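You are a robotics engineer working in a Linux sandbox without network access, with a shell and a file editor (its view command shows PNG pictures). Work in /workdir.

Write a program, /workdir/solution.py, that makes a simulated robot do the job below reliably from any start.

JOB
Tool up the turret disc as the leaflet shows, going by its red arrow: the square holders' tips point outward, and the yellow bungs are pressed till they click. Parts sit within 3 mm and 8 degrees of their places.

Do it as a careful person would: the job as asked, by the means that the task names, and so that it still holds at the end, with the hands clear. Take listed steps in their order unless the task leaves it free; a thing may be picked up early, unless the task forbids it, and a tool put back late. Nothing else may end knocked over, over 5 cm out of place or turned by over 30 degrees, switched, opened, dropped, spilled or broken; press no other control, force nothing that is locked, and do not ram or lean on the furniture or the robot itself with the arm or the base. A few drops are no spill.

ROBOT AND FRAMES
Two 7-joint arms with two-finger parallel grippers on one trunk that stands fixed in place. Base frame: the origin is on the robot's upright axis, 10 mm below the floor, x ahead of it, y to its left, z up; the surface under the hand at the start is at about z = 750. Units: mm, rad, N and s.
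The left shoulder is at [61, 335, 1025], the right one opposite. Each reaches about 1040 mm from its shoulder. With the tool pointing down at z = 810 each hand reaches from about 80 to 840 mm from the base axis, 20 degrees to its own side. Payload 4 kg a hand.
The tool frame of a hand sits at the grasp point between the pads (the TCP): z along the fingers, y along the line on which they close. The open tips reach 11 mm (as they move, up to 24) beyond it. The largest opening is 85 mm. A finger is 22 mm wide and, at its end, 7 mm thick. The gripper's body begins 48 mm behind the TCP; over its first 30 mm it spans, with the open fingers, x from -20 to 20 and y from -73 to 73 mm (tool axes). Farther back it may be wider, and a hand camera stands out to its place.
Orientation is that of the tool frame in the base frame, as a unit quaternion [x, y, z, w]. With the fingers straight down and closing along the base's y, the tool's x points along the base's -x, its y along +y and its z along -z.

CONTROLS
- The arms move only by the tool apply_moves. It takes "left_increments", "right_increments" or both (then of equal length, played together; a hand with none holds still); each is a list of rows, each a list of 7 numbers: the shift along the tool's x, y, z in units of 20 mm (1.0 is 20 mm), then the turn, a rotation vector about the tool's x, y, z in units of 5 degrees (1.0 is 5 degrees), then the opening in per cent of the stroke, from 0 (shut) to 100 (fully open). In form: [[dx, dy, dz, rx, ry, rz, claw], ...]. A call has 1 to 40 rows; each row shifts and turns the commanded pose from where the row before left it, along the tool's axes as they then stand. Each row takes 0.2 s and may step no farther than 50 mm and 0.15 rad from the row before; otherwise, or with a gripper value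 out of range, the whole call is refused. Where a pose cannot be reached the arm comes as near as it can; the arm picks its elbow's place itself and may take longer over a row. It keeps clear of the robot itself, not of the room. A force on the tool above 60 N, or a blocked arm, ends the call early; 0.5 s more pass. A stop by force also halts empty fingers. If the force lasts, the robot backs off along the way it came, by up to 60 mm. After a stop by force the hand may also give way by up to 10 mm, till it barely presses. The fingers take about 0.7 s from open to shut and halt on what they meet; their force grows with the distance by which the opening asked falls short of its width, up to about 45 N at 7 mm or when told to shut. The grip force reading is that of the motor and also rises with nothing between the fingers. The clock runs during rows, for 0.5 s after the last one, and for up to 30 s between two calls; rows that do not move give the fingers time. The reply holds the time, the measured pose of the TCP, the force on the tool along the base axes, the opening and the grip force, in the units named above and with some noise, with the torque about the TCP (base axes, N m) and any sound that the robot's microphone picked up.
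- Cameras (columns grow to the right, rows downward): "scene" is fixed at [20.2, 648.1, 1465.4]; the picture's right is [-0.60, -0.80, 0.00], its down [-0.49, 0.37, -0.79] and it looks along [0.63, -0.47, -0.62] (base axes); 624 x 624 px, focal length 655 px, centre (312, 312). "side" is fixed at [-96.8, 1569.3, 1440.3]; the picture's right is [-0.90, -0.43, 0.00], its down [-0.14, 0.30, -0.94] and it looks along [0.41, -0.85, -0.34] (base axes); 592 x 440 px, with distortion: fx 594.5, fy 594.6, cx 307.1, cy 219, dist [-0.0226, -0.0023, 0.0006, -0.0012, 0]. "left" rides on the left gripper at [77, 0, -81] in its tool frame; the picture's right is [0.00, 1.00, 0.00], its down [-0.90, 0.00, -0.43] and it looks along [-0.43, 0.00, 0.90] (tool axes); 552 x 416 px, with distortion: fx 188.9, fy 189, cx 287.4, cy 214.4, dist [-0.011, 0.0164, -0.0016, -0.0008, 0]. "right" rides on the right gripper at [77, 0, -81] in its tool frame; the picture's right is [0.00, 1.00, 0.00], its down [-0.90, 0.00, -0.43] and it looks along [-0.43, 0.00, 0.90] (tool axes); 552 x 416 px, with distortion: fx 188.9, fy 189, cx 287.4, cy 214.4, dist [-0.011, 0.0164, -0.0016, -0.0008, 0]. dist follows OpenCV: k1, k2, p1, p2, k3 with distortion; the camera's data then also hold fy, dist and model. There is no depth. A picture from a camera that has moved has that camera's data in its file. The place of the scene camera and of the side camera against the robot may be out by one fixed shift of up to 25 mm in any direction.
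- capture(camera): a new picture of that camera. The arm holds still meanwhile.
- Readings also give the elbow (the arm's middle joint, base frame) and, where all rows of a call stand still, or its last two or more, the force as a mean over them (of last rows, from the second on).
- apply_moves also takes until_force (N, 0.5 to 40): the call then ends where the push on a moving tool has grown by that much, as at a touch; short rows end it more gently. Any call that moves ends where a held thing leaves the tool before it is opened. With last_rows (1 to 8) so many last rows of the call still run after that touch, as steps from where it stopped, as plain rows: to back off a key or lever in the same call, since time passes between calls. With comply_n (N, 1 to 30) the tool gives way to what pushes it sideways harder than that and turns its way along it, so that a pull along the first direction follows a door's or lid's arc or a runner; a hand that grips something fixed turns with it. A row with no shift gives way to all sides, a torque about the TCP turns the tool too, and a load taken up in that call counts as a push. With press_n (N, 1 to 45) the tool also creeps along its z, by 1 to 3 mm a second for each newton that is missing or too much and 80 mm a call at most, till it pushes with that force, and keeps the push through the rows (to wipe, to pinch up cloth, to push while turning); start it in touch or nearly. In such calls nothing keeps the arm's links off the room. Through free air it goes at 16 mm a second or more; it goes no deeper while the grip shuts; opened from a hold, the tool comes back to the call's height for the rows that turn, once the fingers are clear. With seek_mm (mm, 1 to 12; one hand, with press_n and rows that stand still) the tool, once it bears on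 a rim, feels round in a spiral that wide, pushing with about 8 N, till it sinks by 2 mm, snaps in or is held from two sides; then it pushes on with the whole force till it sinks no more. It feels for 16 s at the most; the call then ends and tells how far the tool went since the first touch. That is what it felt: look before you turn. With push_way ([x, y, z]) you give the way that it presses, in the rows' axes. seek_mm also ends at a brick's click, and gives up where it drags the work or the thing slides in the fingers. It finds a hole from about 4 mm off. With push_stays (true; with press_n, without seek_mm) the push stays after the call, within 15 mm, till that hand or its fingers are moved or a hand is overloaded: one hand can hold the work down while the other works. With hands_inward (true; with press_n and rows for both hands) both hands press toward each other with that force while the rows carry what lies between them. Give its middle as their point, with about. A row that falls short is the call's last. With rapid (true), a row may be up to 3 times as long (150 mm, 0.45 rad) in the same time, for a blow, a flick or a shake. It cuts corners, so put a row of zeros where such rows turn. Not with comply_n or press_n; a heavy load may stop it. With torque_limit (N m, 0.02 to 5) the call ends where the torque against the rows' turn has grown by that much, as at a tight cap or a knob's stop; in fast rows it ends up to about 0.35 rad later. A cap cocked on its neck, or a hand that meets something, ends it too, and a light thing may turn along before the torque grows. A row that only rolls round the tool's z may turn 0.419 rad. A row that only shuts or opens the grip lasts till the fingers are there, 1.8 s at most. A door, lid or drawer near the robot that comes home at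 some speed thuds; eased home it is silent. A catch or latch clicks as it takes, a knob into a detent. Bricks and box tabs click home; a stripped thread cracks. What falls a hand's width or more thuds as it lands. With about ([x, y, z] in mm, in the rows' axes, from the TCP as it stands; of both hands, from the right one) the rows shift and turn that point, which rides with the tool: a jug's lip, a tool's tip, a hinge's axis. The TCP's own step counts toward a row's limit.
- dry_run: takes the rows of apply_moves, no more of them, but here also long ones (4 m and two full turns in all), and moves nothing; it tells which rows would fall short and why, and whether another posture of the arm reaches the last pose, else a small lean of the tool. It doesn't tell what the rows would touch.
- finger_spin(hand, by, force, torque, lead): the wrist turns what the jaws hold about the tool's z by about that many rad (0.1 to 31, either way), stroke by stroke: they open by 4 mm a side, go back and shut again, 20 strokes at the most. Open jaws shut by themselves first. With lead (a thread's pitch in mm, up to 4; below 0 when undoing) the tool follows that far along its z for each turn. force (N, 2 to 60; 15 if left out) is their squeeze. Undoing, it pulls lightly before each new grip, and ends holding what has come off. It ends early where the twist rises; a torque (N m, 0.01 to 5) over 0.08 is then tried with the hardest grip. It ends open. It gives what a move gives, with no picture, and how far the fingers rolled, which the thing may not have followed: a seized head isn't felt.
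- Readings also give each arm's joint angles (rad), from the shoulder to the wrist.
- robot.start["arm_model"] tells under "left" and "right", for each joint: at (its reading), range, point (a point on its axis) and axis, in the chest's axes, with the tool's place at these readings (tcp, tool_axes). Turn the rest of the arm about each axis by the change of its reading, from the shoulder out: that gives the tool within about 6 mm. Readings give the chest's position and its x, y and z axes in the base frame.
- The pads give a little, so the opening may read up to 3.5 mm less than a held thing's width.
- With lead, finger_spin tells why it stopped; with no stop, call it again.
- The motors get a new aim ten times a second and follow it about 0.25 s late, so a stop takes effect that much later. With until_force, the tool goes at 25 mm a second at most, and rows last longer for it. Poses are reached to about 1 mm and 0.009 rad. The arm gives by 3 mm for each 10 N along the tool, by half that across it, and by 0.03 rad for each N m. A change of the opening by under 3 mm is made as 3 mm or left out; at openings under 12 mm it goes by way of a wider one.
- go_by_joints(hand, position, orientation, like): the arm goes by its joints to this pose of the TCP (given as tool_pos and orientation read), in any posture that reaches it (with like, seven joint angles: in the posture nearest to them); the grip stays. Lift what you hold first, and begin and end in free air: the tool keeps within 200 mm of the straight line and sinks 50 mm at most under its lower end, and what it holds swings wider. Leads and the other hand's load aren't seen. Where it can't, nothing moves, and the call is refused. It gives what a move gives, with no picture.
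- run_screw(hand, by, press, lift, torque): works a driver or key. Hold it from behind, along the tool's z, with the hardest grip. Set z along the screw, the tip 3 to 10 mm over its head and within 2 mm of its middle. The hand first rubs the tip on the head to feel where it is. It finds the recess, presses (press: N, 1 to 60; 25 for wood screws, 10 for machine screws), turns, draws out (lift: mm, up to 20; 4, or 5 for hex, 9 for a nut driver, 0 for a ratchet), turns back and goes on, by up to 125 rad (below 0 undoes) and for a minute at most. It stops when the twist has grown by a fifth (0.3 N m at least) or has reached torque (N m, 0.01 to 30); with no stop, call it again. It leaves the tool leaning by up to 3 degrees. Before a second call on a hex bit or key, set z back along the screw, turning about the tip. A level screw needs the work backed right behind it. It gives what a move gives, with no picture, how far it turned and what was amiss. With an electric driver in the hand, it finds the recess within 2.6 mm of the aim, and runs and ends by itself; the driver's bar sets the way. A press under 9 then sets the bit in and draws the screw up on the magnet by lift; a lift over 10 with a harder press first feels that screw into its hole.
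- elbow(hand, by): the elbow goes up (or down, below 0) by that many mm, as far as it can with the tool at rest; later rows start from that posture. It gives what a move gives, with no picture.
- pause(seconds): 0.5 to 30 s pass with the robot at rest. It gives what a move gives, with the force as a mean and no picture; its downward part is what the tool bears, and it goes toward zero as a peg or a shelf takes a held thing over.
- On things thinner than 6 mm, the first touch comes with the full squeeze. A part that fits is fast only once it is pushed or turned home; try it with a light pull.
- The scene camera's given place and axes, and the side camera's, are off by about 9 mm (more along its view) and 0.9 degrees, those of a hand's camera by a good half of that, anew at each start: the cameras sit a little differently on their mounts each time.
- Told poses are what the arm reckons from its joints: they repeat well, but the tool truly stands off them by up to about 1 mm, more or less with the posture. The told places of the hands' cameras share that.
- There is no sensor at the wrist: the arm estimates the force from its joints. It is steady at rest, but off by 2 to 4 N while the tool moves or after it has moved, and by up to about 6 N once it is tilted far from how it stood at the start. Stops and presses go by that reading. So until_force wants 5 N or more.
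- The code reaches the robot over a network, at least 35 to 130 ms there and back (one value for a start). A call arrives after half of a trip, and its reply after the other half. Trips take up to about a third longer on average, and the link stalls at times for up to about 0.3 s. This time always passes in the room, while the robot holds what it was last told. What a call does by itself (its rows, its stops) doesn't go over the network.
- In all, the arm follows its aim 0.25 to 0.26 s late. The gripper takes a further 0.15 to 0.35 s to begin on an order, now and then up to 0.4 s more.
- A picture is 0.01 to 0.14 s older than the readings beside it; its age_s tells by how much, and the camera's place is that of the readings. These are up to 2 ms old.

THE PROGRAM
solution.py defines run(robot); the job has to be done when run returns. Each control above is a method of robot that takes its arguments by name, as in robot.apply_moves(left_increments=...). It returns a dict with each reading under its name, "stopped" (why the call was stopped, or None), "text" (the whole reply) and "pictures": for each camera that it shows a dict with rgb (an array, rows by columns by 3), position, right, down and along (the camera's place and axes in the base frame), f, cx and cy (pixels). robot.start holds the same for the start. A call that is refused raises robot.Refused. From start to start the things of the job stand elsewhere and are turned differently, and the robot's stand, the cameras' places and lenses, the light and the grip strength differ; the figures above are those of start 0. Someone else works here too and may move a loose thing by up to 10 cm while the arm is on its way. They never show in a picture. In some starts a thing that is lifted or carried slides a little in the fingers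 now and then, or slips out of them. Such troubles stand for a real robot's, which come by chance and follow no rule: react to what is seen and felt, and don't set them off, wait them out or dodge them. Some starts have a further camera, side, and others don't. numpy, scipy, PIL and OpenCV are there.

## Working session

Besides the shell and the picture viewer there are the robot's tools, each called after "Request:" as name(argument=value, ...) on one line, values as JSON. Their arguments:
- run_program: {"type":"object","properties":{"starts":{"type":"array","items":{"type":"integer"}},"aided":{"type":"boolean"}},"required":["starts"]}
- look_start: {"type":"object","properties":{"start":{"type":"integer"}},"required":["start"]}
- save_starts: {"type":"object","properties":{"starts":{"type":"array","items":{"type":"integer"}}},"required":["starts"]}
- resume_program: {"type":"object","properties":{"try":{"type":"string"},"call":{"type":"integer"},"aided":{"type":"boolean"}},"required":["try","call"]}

Start 0 reads:
t: 0.0
left_tool_pos: [416.7, 194.6, 1117.3]
left_orientation: [0.0, 1.0, 0.0, 0.0]
left_ft_force: [0.0, 0.0, 0.0]
left_torque: [0.0, 0.0, 0.0]
left_gripper_width: 85.1
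left_finger_force: 0.1
left_joint angles: [0.11, 0.176, -0.309, 1.445, 0.054, 1.529, 2.726]
left_elbow: [132.0, 328.0, 1439.1]
right_tool_pos: [447.8, -103.6, 1089.8]
right_orientation: [0.0, 1.0, 0.0, 0.0]
right_ft_force: [0.0, 0.0, 0.0]
right_torque: [0.0, 0.0, 0.0]
right_gripper_width: 85.1
right_finger_force: 0.1
right_joint angles: [0.23, 0.365, -0.449, 1.307, 0.155, 1.504, 2.478]
right_elbow: [205.0, -301.9, 1418.8]
chest position: [0.0, -0.3, 1024.6]
chest axes: [[1.0, -0.0001, 0.0], [0.0001, 1.0, 0.0], [0.0, 0.0, 1.0]]
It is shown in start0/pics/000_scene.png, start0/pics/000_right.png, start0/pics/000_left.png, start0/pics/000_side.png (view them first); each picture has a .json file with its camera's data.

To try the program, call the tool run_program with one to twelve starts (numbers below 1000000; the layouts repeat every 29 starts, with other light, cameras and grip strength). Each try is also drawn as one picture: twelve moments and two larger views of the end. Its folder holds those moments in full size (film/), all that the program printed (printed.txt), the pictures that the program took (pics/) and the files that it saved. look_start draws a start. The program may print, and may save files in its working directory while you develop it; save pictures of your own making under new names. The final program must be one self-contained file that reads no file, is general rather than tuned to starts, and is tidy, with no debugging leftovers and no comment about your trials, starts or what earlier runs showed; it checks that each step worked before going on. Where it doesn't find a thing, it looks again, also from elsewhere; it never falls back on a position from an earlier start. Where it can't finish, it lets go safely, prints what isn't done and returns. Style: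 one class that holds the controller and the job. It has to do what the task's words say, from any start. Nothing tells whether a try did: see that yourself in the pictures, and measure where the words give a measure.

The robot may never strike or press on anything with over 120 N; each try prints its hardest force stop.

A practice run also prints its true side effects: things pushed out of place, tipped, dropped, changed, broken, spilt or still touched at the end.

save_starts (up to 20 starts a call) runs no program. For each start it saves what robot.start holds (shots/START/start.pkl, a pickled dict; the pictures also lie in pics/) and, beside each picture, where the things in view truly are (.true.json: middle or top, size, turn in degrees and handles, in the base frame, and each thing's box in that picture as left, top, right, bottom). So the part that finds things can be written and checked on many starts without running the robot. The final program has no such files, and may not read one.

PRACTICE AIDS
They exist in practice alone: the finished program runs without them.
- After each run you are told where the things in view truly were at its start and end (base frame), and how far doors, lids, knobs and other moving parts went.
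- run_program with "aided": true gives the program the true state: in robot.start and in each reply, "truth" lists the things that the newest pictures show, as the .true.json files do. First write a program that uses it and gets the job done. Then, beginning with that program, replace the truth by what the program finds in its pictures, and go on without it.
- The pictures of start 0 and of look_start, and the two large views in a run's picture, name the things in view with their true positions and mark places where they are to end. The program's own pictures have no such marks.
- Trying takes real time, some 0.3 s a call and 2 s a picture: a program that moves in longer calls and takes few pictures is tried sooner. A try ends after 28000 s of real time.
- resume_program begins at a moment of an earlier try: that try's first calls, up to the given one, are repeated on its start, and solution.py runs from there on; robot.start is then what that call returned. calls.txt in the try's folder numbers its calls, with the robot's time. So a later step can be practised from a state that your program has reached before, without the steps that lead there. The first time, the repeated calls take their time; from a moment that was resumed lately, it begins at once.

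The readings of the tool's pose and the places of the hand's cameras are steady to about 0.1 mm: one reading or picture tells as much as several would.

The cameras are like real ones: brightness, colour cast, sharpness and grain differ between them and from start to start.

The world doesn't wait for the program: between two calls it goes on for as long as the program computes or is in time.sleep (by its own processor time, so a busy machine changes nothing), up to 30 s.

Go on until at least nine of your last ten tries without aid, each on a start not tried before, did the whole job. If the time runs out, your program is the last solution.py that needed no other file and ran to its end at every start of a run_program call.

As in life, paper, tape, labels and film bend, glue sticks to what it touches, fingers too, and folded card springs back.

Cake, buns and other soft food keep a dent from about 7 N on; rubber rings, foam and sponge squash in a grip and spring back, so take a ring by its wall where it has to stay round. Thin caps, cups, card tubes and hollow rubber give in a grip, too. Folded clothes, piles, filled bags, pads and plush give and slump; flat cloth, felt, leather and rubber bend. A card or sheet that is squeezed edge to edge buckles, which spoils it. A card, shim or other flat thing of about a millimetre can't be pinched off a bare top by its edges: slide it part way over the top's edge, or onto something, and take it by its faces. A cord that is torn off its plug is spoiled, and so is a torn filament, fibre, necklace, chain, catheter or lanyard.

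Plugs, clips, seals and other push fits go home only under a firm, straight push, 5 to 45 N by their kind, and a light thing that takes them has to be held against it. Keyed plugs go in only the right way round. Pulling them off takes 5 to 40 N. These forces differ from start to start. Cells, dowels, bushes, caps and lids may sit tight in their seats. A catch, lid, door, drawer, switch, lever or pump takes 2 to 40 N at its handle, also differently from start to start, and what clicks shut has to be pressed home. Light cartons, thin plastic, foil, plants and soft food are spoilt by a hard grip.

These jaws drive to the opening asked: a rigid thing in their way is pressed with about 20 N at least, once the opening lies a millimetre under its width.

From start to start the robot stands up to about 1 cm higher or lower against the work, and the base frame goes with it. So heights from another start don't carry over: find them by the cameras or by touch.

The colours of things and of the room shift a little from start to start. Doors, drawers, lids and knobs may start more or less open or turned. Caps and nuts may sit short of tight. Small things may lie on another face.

```bash
cd /workdir; ls -laR . | head -60; cat start0/pics/*.json; nproc; python3 -c "import cv2, scipy, numpy; print(cv2.__version__, scipy.__version__, numpy.__version__)"
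```

```text
.:
total 16
drwxr-xr-x  4 agent agent 4096 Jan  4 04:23 .
drwxr-xr-x 22 root  root  4096 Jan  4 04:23 ..
drwxr-xr-x  2 agent agent 4096 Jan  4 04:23 pics
drwxr-xr-x  3 agent agent 4096 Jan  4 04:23 start0

./pics:
total 8
drwxr-xr-x 2 agent agent 4096 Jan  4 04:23 .
drwxr-xr-x 4 agent agent 4096 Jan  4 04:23 ..

./start0:
total 12
drwxr-xr-x 3 agent agent 4096 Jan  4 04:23 .
drwxr-xr-x 4 agent agent 4096 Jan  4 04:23 ..
drwxr-xr-x 2 agent agent 4096 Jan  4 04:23 pics

./start0/pics:
total 1476
drwxr-xr-x 2 agent agent   4096 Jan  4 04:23 .
drwxr-xr-x 3 agent agent   4096 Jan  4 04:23 ..
-rw-r--r-- 1 agent agent    271 Jan  1  1970 000_left.json
-rw-r--r-- 1 agent agent 297017 Jan  1  1970 000_left.png
-rw-r--r-- 1 agent agent    273 Jan  1  1970 000_right.json
-rw-r--r-- 1 agent agent 314907 Jan  1  1970 000_right.png
-rw-r--r-- 1 agent agent    196 Jan  1  1970 000_scene.json
-rw-r--r-- 1 agent agent 540794 Jan  1  1970 000_scene.png
-rw-r--r-- 1 agent agent    278 Jan  1  1970 000_side.json
-rw-r--r-- 1 agent agent 324453 Jan  1  1970 000_side.png
{"position": [339.7, 194.4, 1198.6], "right": [0.0007, 1.0, 0.0007], "down": [0.9026, -0.001, 0.4304], "along": [0.4304, 0.0003, -0.9026], "f": 188.9, "cx": 287.4, "cy": 214.4, "fy": 189.0, "dist": [-0.011, 0.0164, -0.0016, -0.0008, 0], "model": "radial", "age_s": 0.046}{"position": [371.5, -103.2, 1171.3], "right": [0.0006, 1.0, 0.0008], "down": [0.9027, -0.0009, 0.4304], "along": [0.4304, 0.0004, -0.9027], "f": 188.9, "cx": 287.4, "cy": 214.4, "fy": 189.0, "dist": [-0.011, 0.0164, -0.0016, -0.0008, 0], "model": "radial", "age_s": 0.052}{"position": [20.2, 648.1, 1465.4], "right": [-0.6038, -0.7971, 0.0], "down": [-0.4933, 0.3737, -0.7855], "along": [0.6261, -0.4743, -0.6189], "f": 655.2, "cx": 312.0, "cy": 312.0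, "age_s": 0.051}{"position": [-96.8, 1569.3, 1440.3], "right": [-0.9021, -0.4316, 0.0], "down": [-0.1448, 0.3026, -0.9421], "along": [0.4066, -0.8498, -0.3354], "f": 594.5, "cx": 307.1, "cy": 219.0, "fy": 594.6, "dist": [-0.0226, -0.0023, 0.0006, -0.0012, 0], "model": "radial", "age_s": 0.034}2
4.12.0 1.16.1 2.3.5
```

View /workdir/start0/pics/000_scene.png

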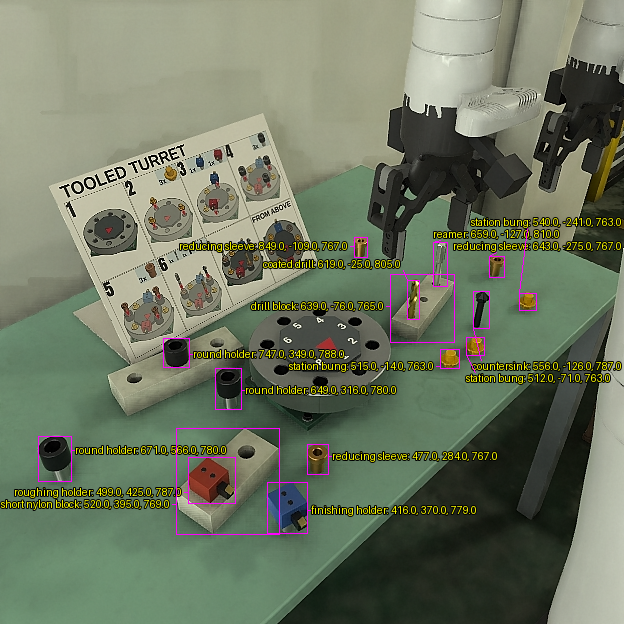

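View /workdir/start0/pics/000_right.png

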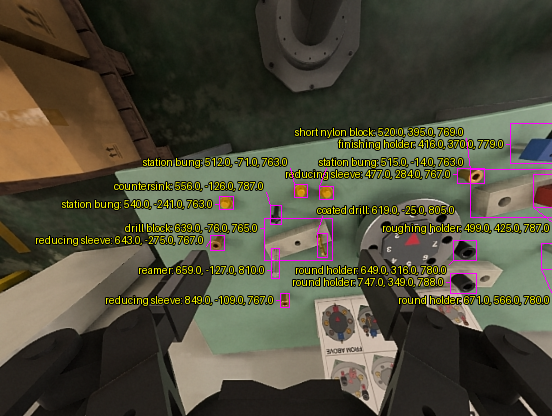

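View /workdir/start0/pics/000_left.png

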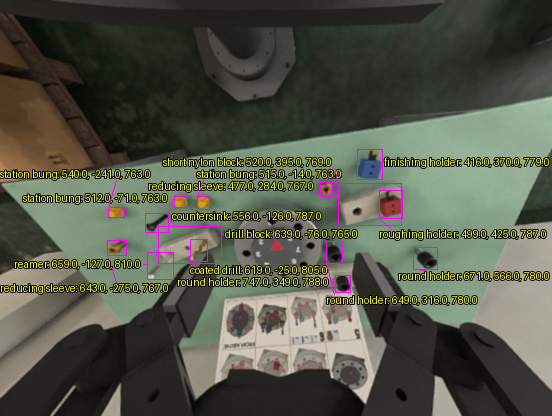

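View /workdir/start0/pics/000_side.png

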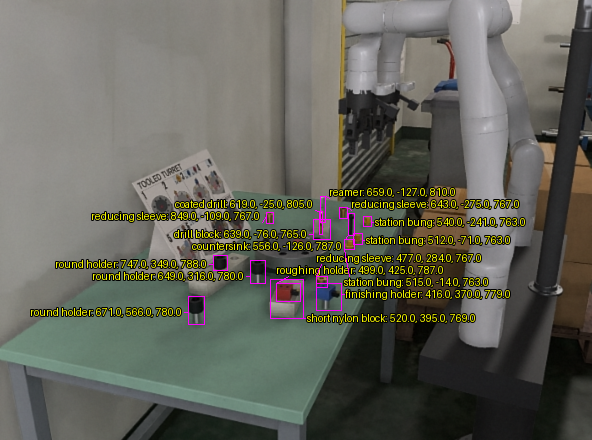

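Request:
save_starts(starts=[0,1,2,3,4,5,6,7,8,9,10,11,12,13,14,15,16,17,18,19])

```text
shots/0: start.pkl, pics/000_scene.true.json, pics/000_right.true.json, pics/000_left.true.json, pics/000_side.true.json
shots/1: start.pkl, pics/000_scene.true.json, pics/000_right.true.json, pics/000_left.true.json, pics/000_side.true.json
shots/2: start.pkl, pics/000_scene.true.json, pics/000_right.true.json, pics/000_left.true.json, pics/000_side.true.json
shots/3: start.pkl, pics/000_scene.true.json, pics/000_right.true.json, pics/000_left.true.json, pics/000_side.true.json
shots/4: start.pkl, pics/000_scene.true.json, pics/000_right.true.json, pics/000_left.true.json, pics/000_side.true.json
shots/5: start.pkl, pics/000_scene.true.json, pics/000_right.true.json, pics/000_left.true.json, pics/000_side.true.json
shots/6: start.pkl, pics/000_scene.true.json, pics/000_right.true.json, pics/000_left.true.json, pics/000_side.true.json
shots/7: start.pkl, pics/000_scene.true.json, pics/000_right.true.json, pics/000_left.true.json, pics/000_side.true.json
shots/8: start.pkl, pics/000_scene.true.json, pics/000_right.true.json, pics/000_left.true.json, pics/000_side.true.json
shots/9: start.pkl, pics/000_scene.true.json, pics/000_right.true.json, pics/000_left.true.json, pics/000_side.true.json
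shots/10: start.pkl, pics/000_scene.true.json, pics/000_right.true.json, pics/000_left.true.json, pics/000_side.true.json
shots/11: start.pkl, pics/000_scene.true.json, pics/000_right.true.json, pics/000_left.true.json, pics/000_side.true.json
shots/12: start.pkl, pics/000_scene.true.json, pics/000_right.true.json, pics/000_left.true.json, pics/000_side.true.json
shots/13: start.pkl, pics/000_scene.true.json, pics/000_right.true.json, pics/000_left.true.json, pics/000_side.true.json
shots/14: start.pkl, pics/000_scene.true.json, pics/000_right.true.json, pics/000_left.true.json, pics/000_side.true.json
shots/15: start.pkl, pics/000_scene.true.json, pics/000_right.true.json, pics/000_left.true.json, pics/000_side.true.json
shots/16: start.pkl, pics/000_scene.true.json, pics/000_right.true.json, pics/000_left.true.json, pics/000_side.true.json
shots/17: start.pkl, pics/000_scene.true.json, pics/000_right.true.json, pics/000_left.true.json, pics/000_side.true.json
shots/18: start.pkl, pics/000_scene.true.json, pics/000_right.true.json, pics/000_left.true.json, pics/000_side.true.json
shots/19: start.pkl, pics/000_scene.true.json, pics/000_right.true.json, pics/000_left.true.json, pics/000_side.true.json
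```

Request:
save_starts(starts=[20,21,22,23,24,25,26,27,28,29,30,31,32,33,34,35,36,37,38,39])

```text
shots/20: start.pkl, pics/000_scene.true.json, pics/000_right.true.json, pics/000_left.true.json, pics/000_side.true.json
shots/21: start.pkl, pics/000_scene.true.json, pics/000_right.true.json, pics/000_left.true.json, pics/000_side.true.json
shots/22: start.pkl, pics/000_scene.true.json, pics/000_right.true.json, pics/000_left.true.json, pics/000_side.true.json
shots/23: start.pkl, pics/000_scene.true.json, pics/000_right.true.json, pics/000_left.true.json, pics/000_side.true.json
shots/24: start.pkl, pics/000_scene.true.json, pics/000_right.true.json, pics/000_left.true.json, pics/000_side.true.json
shots/25: start.pkl, pics/000_scene.true.json, pics/000_right.true.json, pics/000_left.true.json, pics/000_side.true.json
shots/26: start.pkl, pics/000_scene.true.json, pics/000_right.true.json, pics/000_left.true.json, pics/000_side.true.json
shots/27: start.pkl, pics/000_scene.true.json, pics/000_right.true.json, pics/000_left.true.json, pics/000_side.true.json
shots/28: start.pkl, pics/000_scene.true.json, pics/000_right.true.json, pics/000_left.true.json, pics/000_side.true.json
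shots/29: start.pkl, pics/000_scene.true.json, pics/000_right.true.json, pics/000_left.true.json, pics/000_side.true.json
shots/30: start.pkl, pics/000_scene.true.json, pics/000_right.true.json, pics/000_left.true.json, pics/000_side.true.json
shots/31: start.pkl, pics/000_scene.true.json, pics/000_right.true.json, pics/000_left.true.json, pics/000_side.true.json
shots/32: start.pkl, pics/000_scene.true.json, pics/000_right.true.json, pics/000_left.true.json, pics/000_side.true.json
shots/33: start.pkl, pics/000_scene.true.json, pics/000_right.true.json, pics/000_left.true.json, pics/000_side.true.json
shots/34: start.pkl, pics/000_scene.true.json, pics/000_right.true.json, pics/000_left.true.json, pics/000_side.true.json
shots/35: start.pkl, pics/000_scene.true.json, pics/000_right.true.json, pics/000_left.true.json, pics/000_side.true.json
shots/36: start.pkl, pics/000_scene.true.json, pics/000_right.true.json, pics/000_left.true.json, pics/000_side.true.json
shots/37: start.pkl, pics/000_scene.true.json, pics/000_right.true.json, pics/000_left.true.json, pics/000_side.true.json
shots/38: start.pkl, pics/000_scene.true.json, pics/000_right.true.json, pics/000_left.true.json, pics/000_side.true.json
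shots/39: start.pkl, pics/000_scene.true.json, pics/000_right.true.json, pics/000_left.true.json, pics/000_side.true.json
```

```bash
cd /workdir; ls shots/0 shots/0/pics; cat shots/0/pics/000_scene.true.json; echo; python3 -c "
import pickle
s=pickle.load(open('shots/0/start.pkl','rb'))
for k,v in s.items():
    if k=='pictures':
        for c,p in v.items(): print(c,{a:(b if a!='rgb' else b.shape) for a,b in p.items()})
    else: print(k,v)
"; pip list 2>/dev/null | head -80; free -g
```

```text
shots/0:
pics
start.pkl

shots/0/pics:
000_left.json
000_left.png
000_left.true.json
000_right.json
000_right.png
000_right.true.json
000_scene.json
000_scene.png
000_scene.true.json
000_side.json
000_side.png
000_side.true.json
{"time_s": 0.0, "things": [{"name": "roughing holder", "centre": [499.0, 425.0, 787.0], "size": [59.0, 36.0, 58.0], "yaw": -164.0, "tilt": 0, "foot_top_z": [758.0, 816.0], "box": [188, 457, 235, 503]}, {"name": "finishing holder", "centre": [416.0, 370.0, 779.0], "size": [59.0, 36.0, 58.0], "yaw": 176.0, "tilt": 0, "foot_top_z": [750.0, 808.0], "box": [267, 482, 307, 533]}, {"name": "round holder", "centre": [671.0, 566.0, 780.0], "size": [36.0, 36.0, 60.0], "yaw": 60.0, "tilt": 0, "foot_top_z": [750.0, 810.0], "box": [38, 436, 71, 481]}, {"name": "reducing sleeve", "centre": [477.0, 284.0, 767.0], "size": [27.0, 27.0, 34.0], "yaw": 85.0, "tilt": 0, "foot_top_z": [750.0, 784.0], "box": [307, 444, 328, 474]}, {"name": "coated drill", "centre": [619.0, -25.0, 805.0], "size": [12.0, 12.0, 100.0], "yaw": -68.0, "tilt": 0, "foot_top_z": [755.0, 854.0], "box": [407, 280, 419, 319]}, {"name": "round holder", "centre": [747.0, 349.0, 788.0], "size": [36.0, 36.0, 60.0], "yaw": -91.0, "tilt": 0, "foot_top_z": [758.0, 818.0], "box": [163, 338, 189, 367]}, {"name":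 "reducing sleeve", "centre": [643.0, -275.0, 767.0], "size": [27.0, 27.0, 34.0], "yaw": -24.0, "tilt": 0, "foot_top_z": [750.0, 784.0], "box": [489, 256, 504, 277]}, {"name": "countersink", "centre": [556.0, -126.0, 787.0], "size": [23.0, 23.0, 74.0], "yaw": -69.0, "tilt": 0, "foot_top_z": [750.0, 824.0], "box": [473, 291, 489, 328]}, {"name": "round holder", "centre": [649.0, 316.0, 780.0], "size": [36.0, 36.0, 60.0], "yaw": 20.0, "tilt": 0, "foot_top_z": [750.0, 810.0], "box": [215, 368, 241, 409]}, {"name": "reducing sleeve", "centre": [849.0, -109.0, 767.0], "size": [27.0, 27.0, 34.0], "yaw": -147.0, "tilt": 0, "foot_top_z": [750.0, 784.0], "box": [354, 237, 367, 257]}, {"name": "reamer", "centre": [659.0, -127.0, 810.0], "size": [16.0, 16.0, 110.0], "yaw": -68.0, "tilt": 0, "foot_top_z": [755.0, 865.0], "box": [433, 242, 447, 286]}, {"name": "station bung", "centre": [515.0, -14.0, 763.0], "size": [30.0, 30.0, 27.0], "yaw": -77.0, "tilt": 0, "foot_top_z": [750.0, 777.0], "box": [440, 349, 459, 368]}, {"name": "station bung", "centre": [512.0, -71.0, 763.0], "size": [30.0, 30.0, 27.0], "yaw": -71.0, "tilt": 0, "foot_top_z": [750.0, 777.0], "box": [466, 337, 484, 355]}, {"name": "station bung", "centre": [540.0, -241.0, 763.0], "size": [30.0, 30.0, 27.0], "yaw": -155.0, "tilt": 0, "foot_top_z": [750.0, 777.0], "box": [519, 293, 536, 310]}, {"name": "drill block", "centre": [639.0, -76.0, 765.0], "size": [159.0, 50.0, 30.0], "yaw": -68.0, "tilt": 0, "foot_top_z": [750.0, 780.0], "box": [390, 274, 454, 342]}, {"name": "short nylon block", "centre": [520.0, 395.0, 769.0], "size": [132.0, 60.0, 38.0], "yaw": -74.0, "tilt": 0, "foot_top_z": [750.0, 788.0], "box": [176, 428, 279, 534]}]}
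stopped None
text t: 0.0
left_tool_pos: [416.7, 194.6, 1117.3]
left_orientation: [0.0, 1.0, 0.0, 0.0]
left_ft_force: [0.0, 0.0, 0.0]
left_torque: [0.0, 0.0, 0.0]
left_gripper_width: 85.1
left_finger_force: 0.1
left_joint angles: [0.11, 0.176, -0.309, 1.445, 0.054, 1.529, 2.726]
left_elbow: [132.0, 328.0, 1439.1]
right_tool_pos: [447.8, -103.6, 1089.8]
right_orientation: [0.0, 1.0, 0.0, 0.0]
right_ft_force: [0.0, 0.0, 0.0]
right_torque: [0.0, 0.0, 0.0]
right_gripper_width: 85.1
right_finger_force: 0.1
right_joint angles: [0.23, 0.365, -0.449, 1.307, 0.155, 1.504, 2.478]
right_elbow: [205.0, -301.9, 1418.8]
chest position: [0.0, -0.3, 1024.6]
chest axes: [[1.0, -0.0001, 0.0], [0.0001, 1.0, 0.0], [0.0, 0.0, 1.0]]
t 0.0
left_tool_pos [416.7, 194.6, 1117.3]
left_orientation [0.0, 1.0, 0.0, 0.0]
left_ft_force [0.0, 0.0, 0.0]
left_torque [0.0, 0.0, 0.0]
left_gripper_width 85.1
left_finger_force 0.1
left_joint angles [0.11, 0.176, -0.309, 1.445, 0.054, 1.529, 2.726]
left_elbow [132.0, 328.0, 1439.1]
right_tool_pos [447.8, -103.6, 1089.8]
right_orientation [0.0, 1.0, 0.0, 0.0]
right_ft_force [0.0, 0.0, 0.0]
right_torque [0.0, 0.0, 0.0]
right_gripper_width 85.1
right_finger_force 0.1
right_joint angles [0.23, 0.365, -0.449, 1.307, 0.155, 1.504, 2.478]
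right_elbow [205.0, -301.9, 1418.8]
chest position [0.0, -0.3, 1024.6]
chest axes [[1.0, -0.0001, 0.0], [0.0001, 1.0, 0.0], [0.0, 0.0, 1.0]]
scene {'position': array([  20.2,  648.1, 1465.4]), 'right': array([-0.6038, -0.7971,  0.    ]), 'down': array([-0.4933,  0.3737, -0.7855]), 'along': array([ 0.6261, -0.4743, -0.6189]), 'f': 655.2, 'cx': 312.0, 'cy': 312.0, 'age_s': 0.051, 'rgb': (624, 624, 3)}
right {'position': array([ 371.5, -103.2, 1171.3]), 'right': array([6.e-04, 1.e+00, 8.e-04]), 'down': array([ 9.027e-01, -9.000e-04,  4.304e-01]), 'along': array([ 4.304e-01,  4.000e-04, -9.027e-01]), 'f': 188.9, 'cx': 287.4, 'cy': 214.4, 'fy': 189.0, 'dist': array([-0.011 ,  0.0164, -0.0016, -0.0008,  0.    ]), 'model': 'radial', 'age_s': 0.052, 'rgb': (416, 552, 3)}
left {'position': array([ 339.7,  194.4, 1198.6]), 'right': array([7.e-04, 1.e+00, 7.e-04]), 'down': array([ 0.9026, -0.001 ,  0.4304]), 'along': array([ 4.304e-01,  3.000e-04, -9.026e-01]), 'f': 188.9, 'cx': 287.4, 'cy': 214.4, 'fy': 189.0, 'dist': array([-0.011 ,  0.0164, -0.0016, -0.0008,  0.    ]), 'model': 'radial', 'age_s': 0.046, 'rgb': (416, 552, 3)}
side {'position': array([ -96.8, 1569.3, 1440.3]), 'right': array([-0.9021, -0.4316,  0.    ]), 'down': array([-0.1448,  0.3026, -0.9421]), 'along': array([ 0.4066, -0.8498, -0.3354]), 'f': 594.5, 'cx': 307.1, 'cy': 219.0, 'fy': 594.6, 'dist': array([-0.0226, -0.0023,  0.0006, -0.0012,  0.    ]), 'model': 'radial', 'age_s': 0.034, 'rgb': (440, 592, 3)}
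arm_model {'left': {'at': [0.10926, 0.17593, -0.30875, 1.44426, 0.05358, 1.52943, 2.7262], 'range': [[-3.05433, 3.05433], [-2.19911, 2.19911], [-3.05433, 3.05433], [0.03491, 2.53073], [-3.05433, 3.05433], [-2.04204, 2.04204], [-3.05433, 3.05433]], 'point': [[60.0, 330.0, -128.4], [60.6, 335.3, 0.0], [97.9, 337.7, 207.1], [131.9, 327.8, 414.6], [319.9, 237.9, 406.3], [416.6, 194.9, 402.0], [416.6, 194.8, 234.5]], 'axis': [[0.0, 0.0, -1.0], [0.1091, 0.994, 0.0], [0.174, -0.0191, 0.9846], [0.4014, 0.9144, -0.0532], [0.914, -0.4036, -0.0412], [0.404, 0.9148, 0.0003], [0.0002, 0.0002, -1.0]], 'slides': [False, False, False, False, False, False, False], 'tcp': [416.6, 194.9, 92.5], 'tool_axes': [[-1.0, 0.0004, -0.0002], [0.0004, 1.0, 0.0002], [0.0002, 0.0002, -1.0]]}, 'right': {'at': [0.23108, 0.36408, -0.4482, 1.30673, 0.15533, 1.50447, 2.47767], 'range': [[-3.05433, 3.05433], [-2.19911, 2.19911], [-3.05433, 3.05433], [0.03491, 2.53073], [-3.05433, 3.05433], [-2.04204, 2.04204], [-3.05433, 3.05433]], 'point': [[60.0, -330.0, -128.4], [61.2, -335.2, 0.0], [135.6, -324.3, 196.6], [204.7, -302.1, 394.2], [364.7, -169.0, 381.4], [447.9, -103.8, 374.5], [447.8, -103.6, 207.0]], 'axis': [[0.0, 0.0, 1.0], [-0.229, 0.9734, 0.0], [-0.3466, -0.0815, -0.9344], [-0.6006, 0.7846, 0.1543], [-0.7861, -0.6146, 0.0658], [-0.616, 0.7878, -0.0001], [-0.0004, -0.0002, 1.0]], 'slides': [False, False, False, False, False, False, False], 'tcp': [447.9, -103.6, 65.0], 'tool_axes': [[-1.0, 0.0003, -0.0004], [0.0003, 1.0, 0.0002], [0.0004, 0.0002, -1.0]]}}
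               total        used        free      shared  buff/cache   available
Mem:               3           0           3           0           0           3
Swap:              0           0           0
```

View /workdir/tmp/sc0.png

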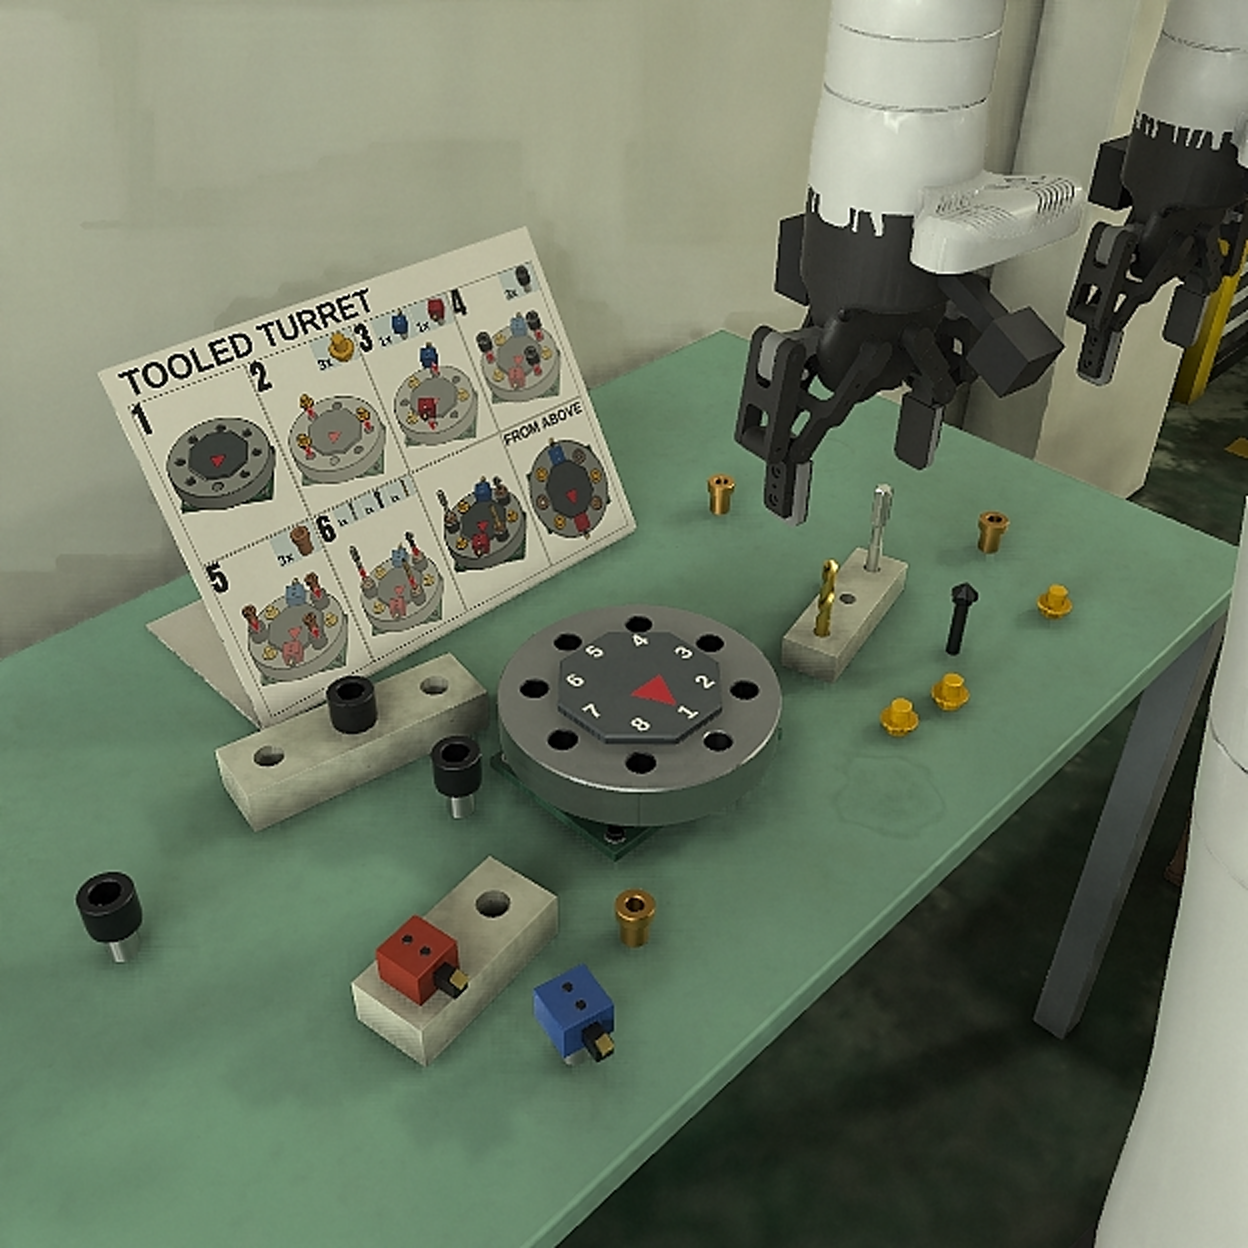

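View /workdir/tmp/leaf0.png

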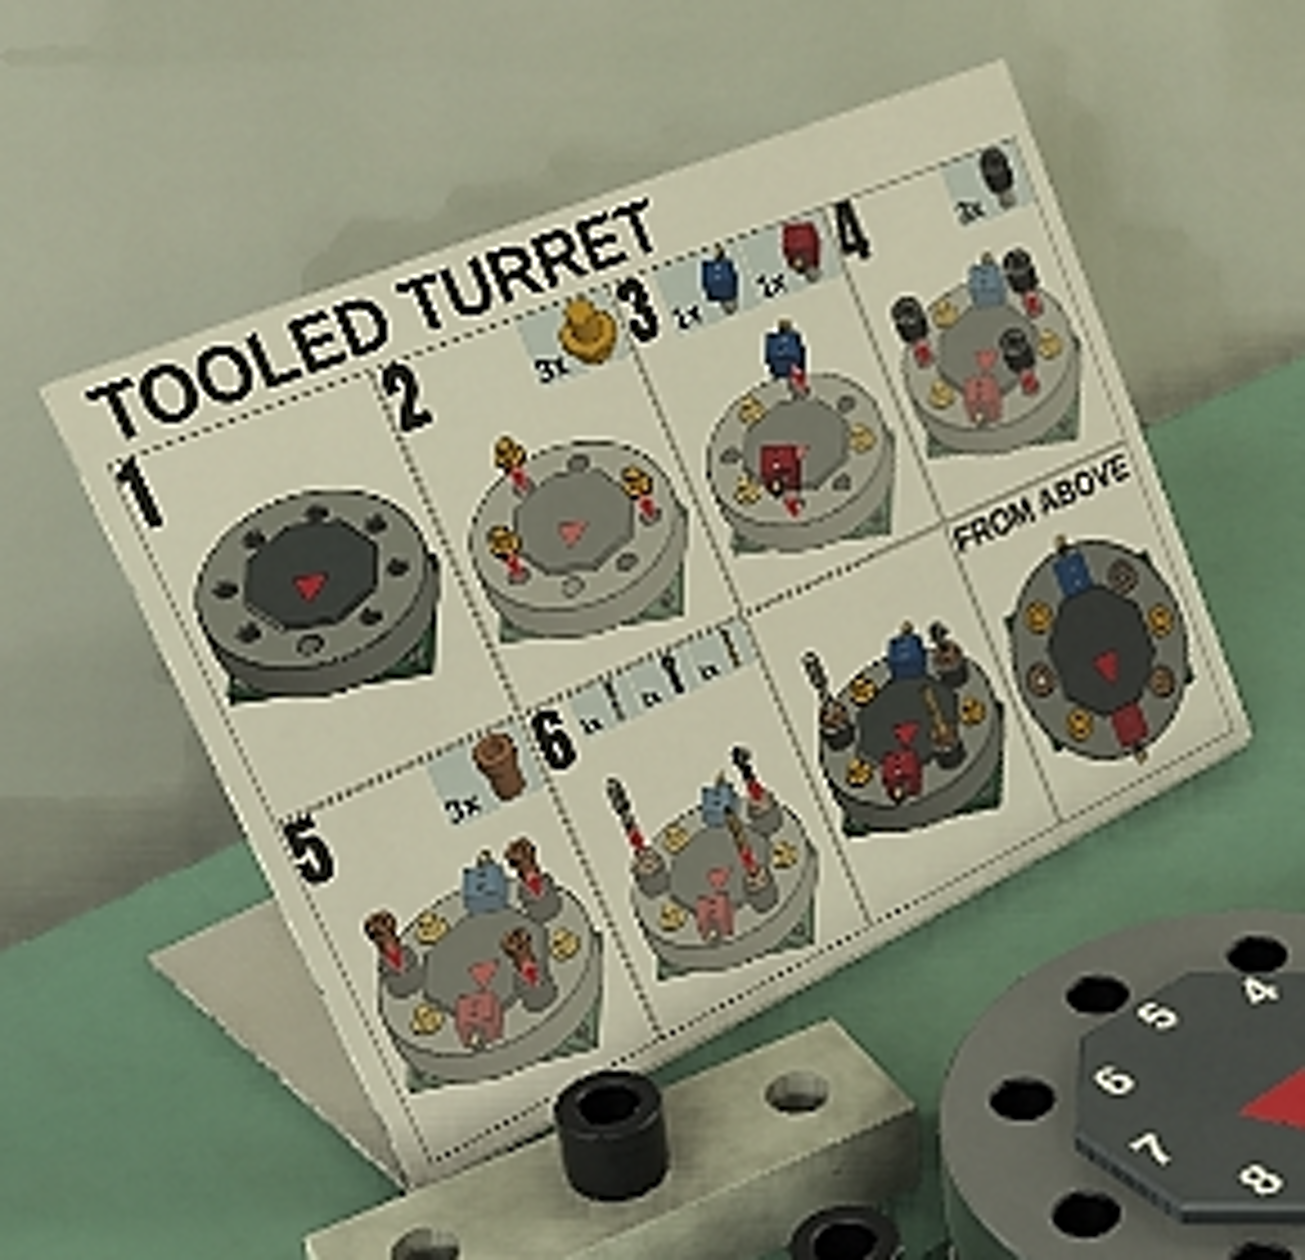

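```bash
cd /workdir; python3 -c "
import cv2,numpy as np
for k in range(0,30,6):
    ims=[cv2.imread(f'shots/{s}/pics/000_scene.png') for s in range(k,k+6)]
    print([i.shape for i in ims])
    ims=[cv2.resize(i,(624,624)) for i in ims]
    for j,i in enumerate(ims): cv2.putText(i,str(k+j),(5,25),0,1,(0,0,255),2)
    cv2.imwrite(f'tmp/m{k}.png',np.vstack([np.hstack(ims[:3]),np.hstack(ims[3:])]))
"
```

```text
[(624, 624, 3), (624, 624, 3), (624, 624, 3), (624, 624, 3), (624, 624, 3), (624, 624, 3)]
[(624, 624, 3), (624, 624, 3), (624, 624, 3), (624, 624, 3), (624, 624, 3), (624, 624, 3)]
[(624, 624, 3), (624, 624, 3), (624, 624, 3), (624, 624, 3), (624, 624, 3), (624, 624, 3)]
[(624, 624, 3), (624, 624, 3), (624, 624, 3), (624, 624, 3), (624, 624, 3), (624, 624, 3)]
[(624, 624, 3), (624, 624, 3), (624, 624, 3), (624, 624, 3), (624, 624, 3), (624, 624, 3)]
```

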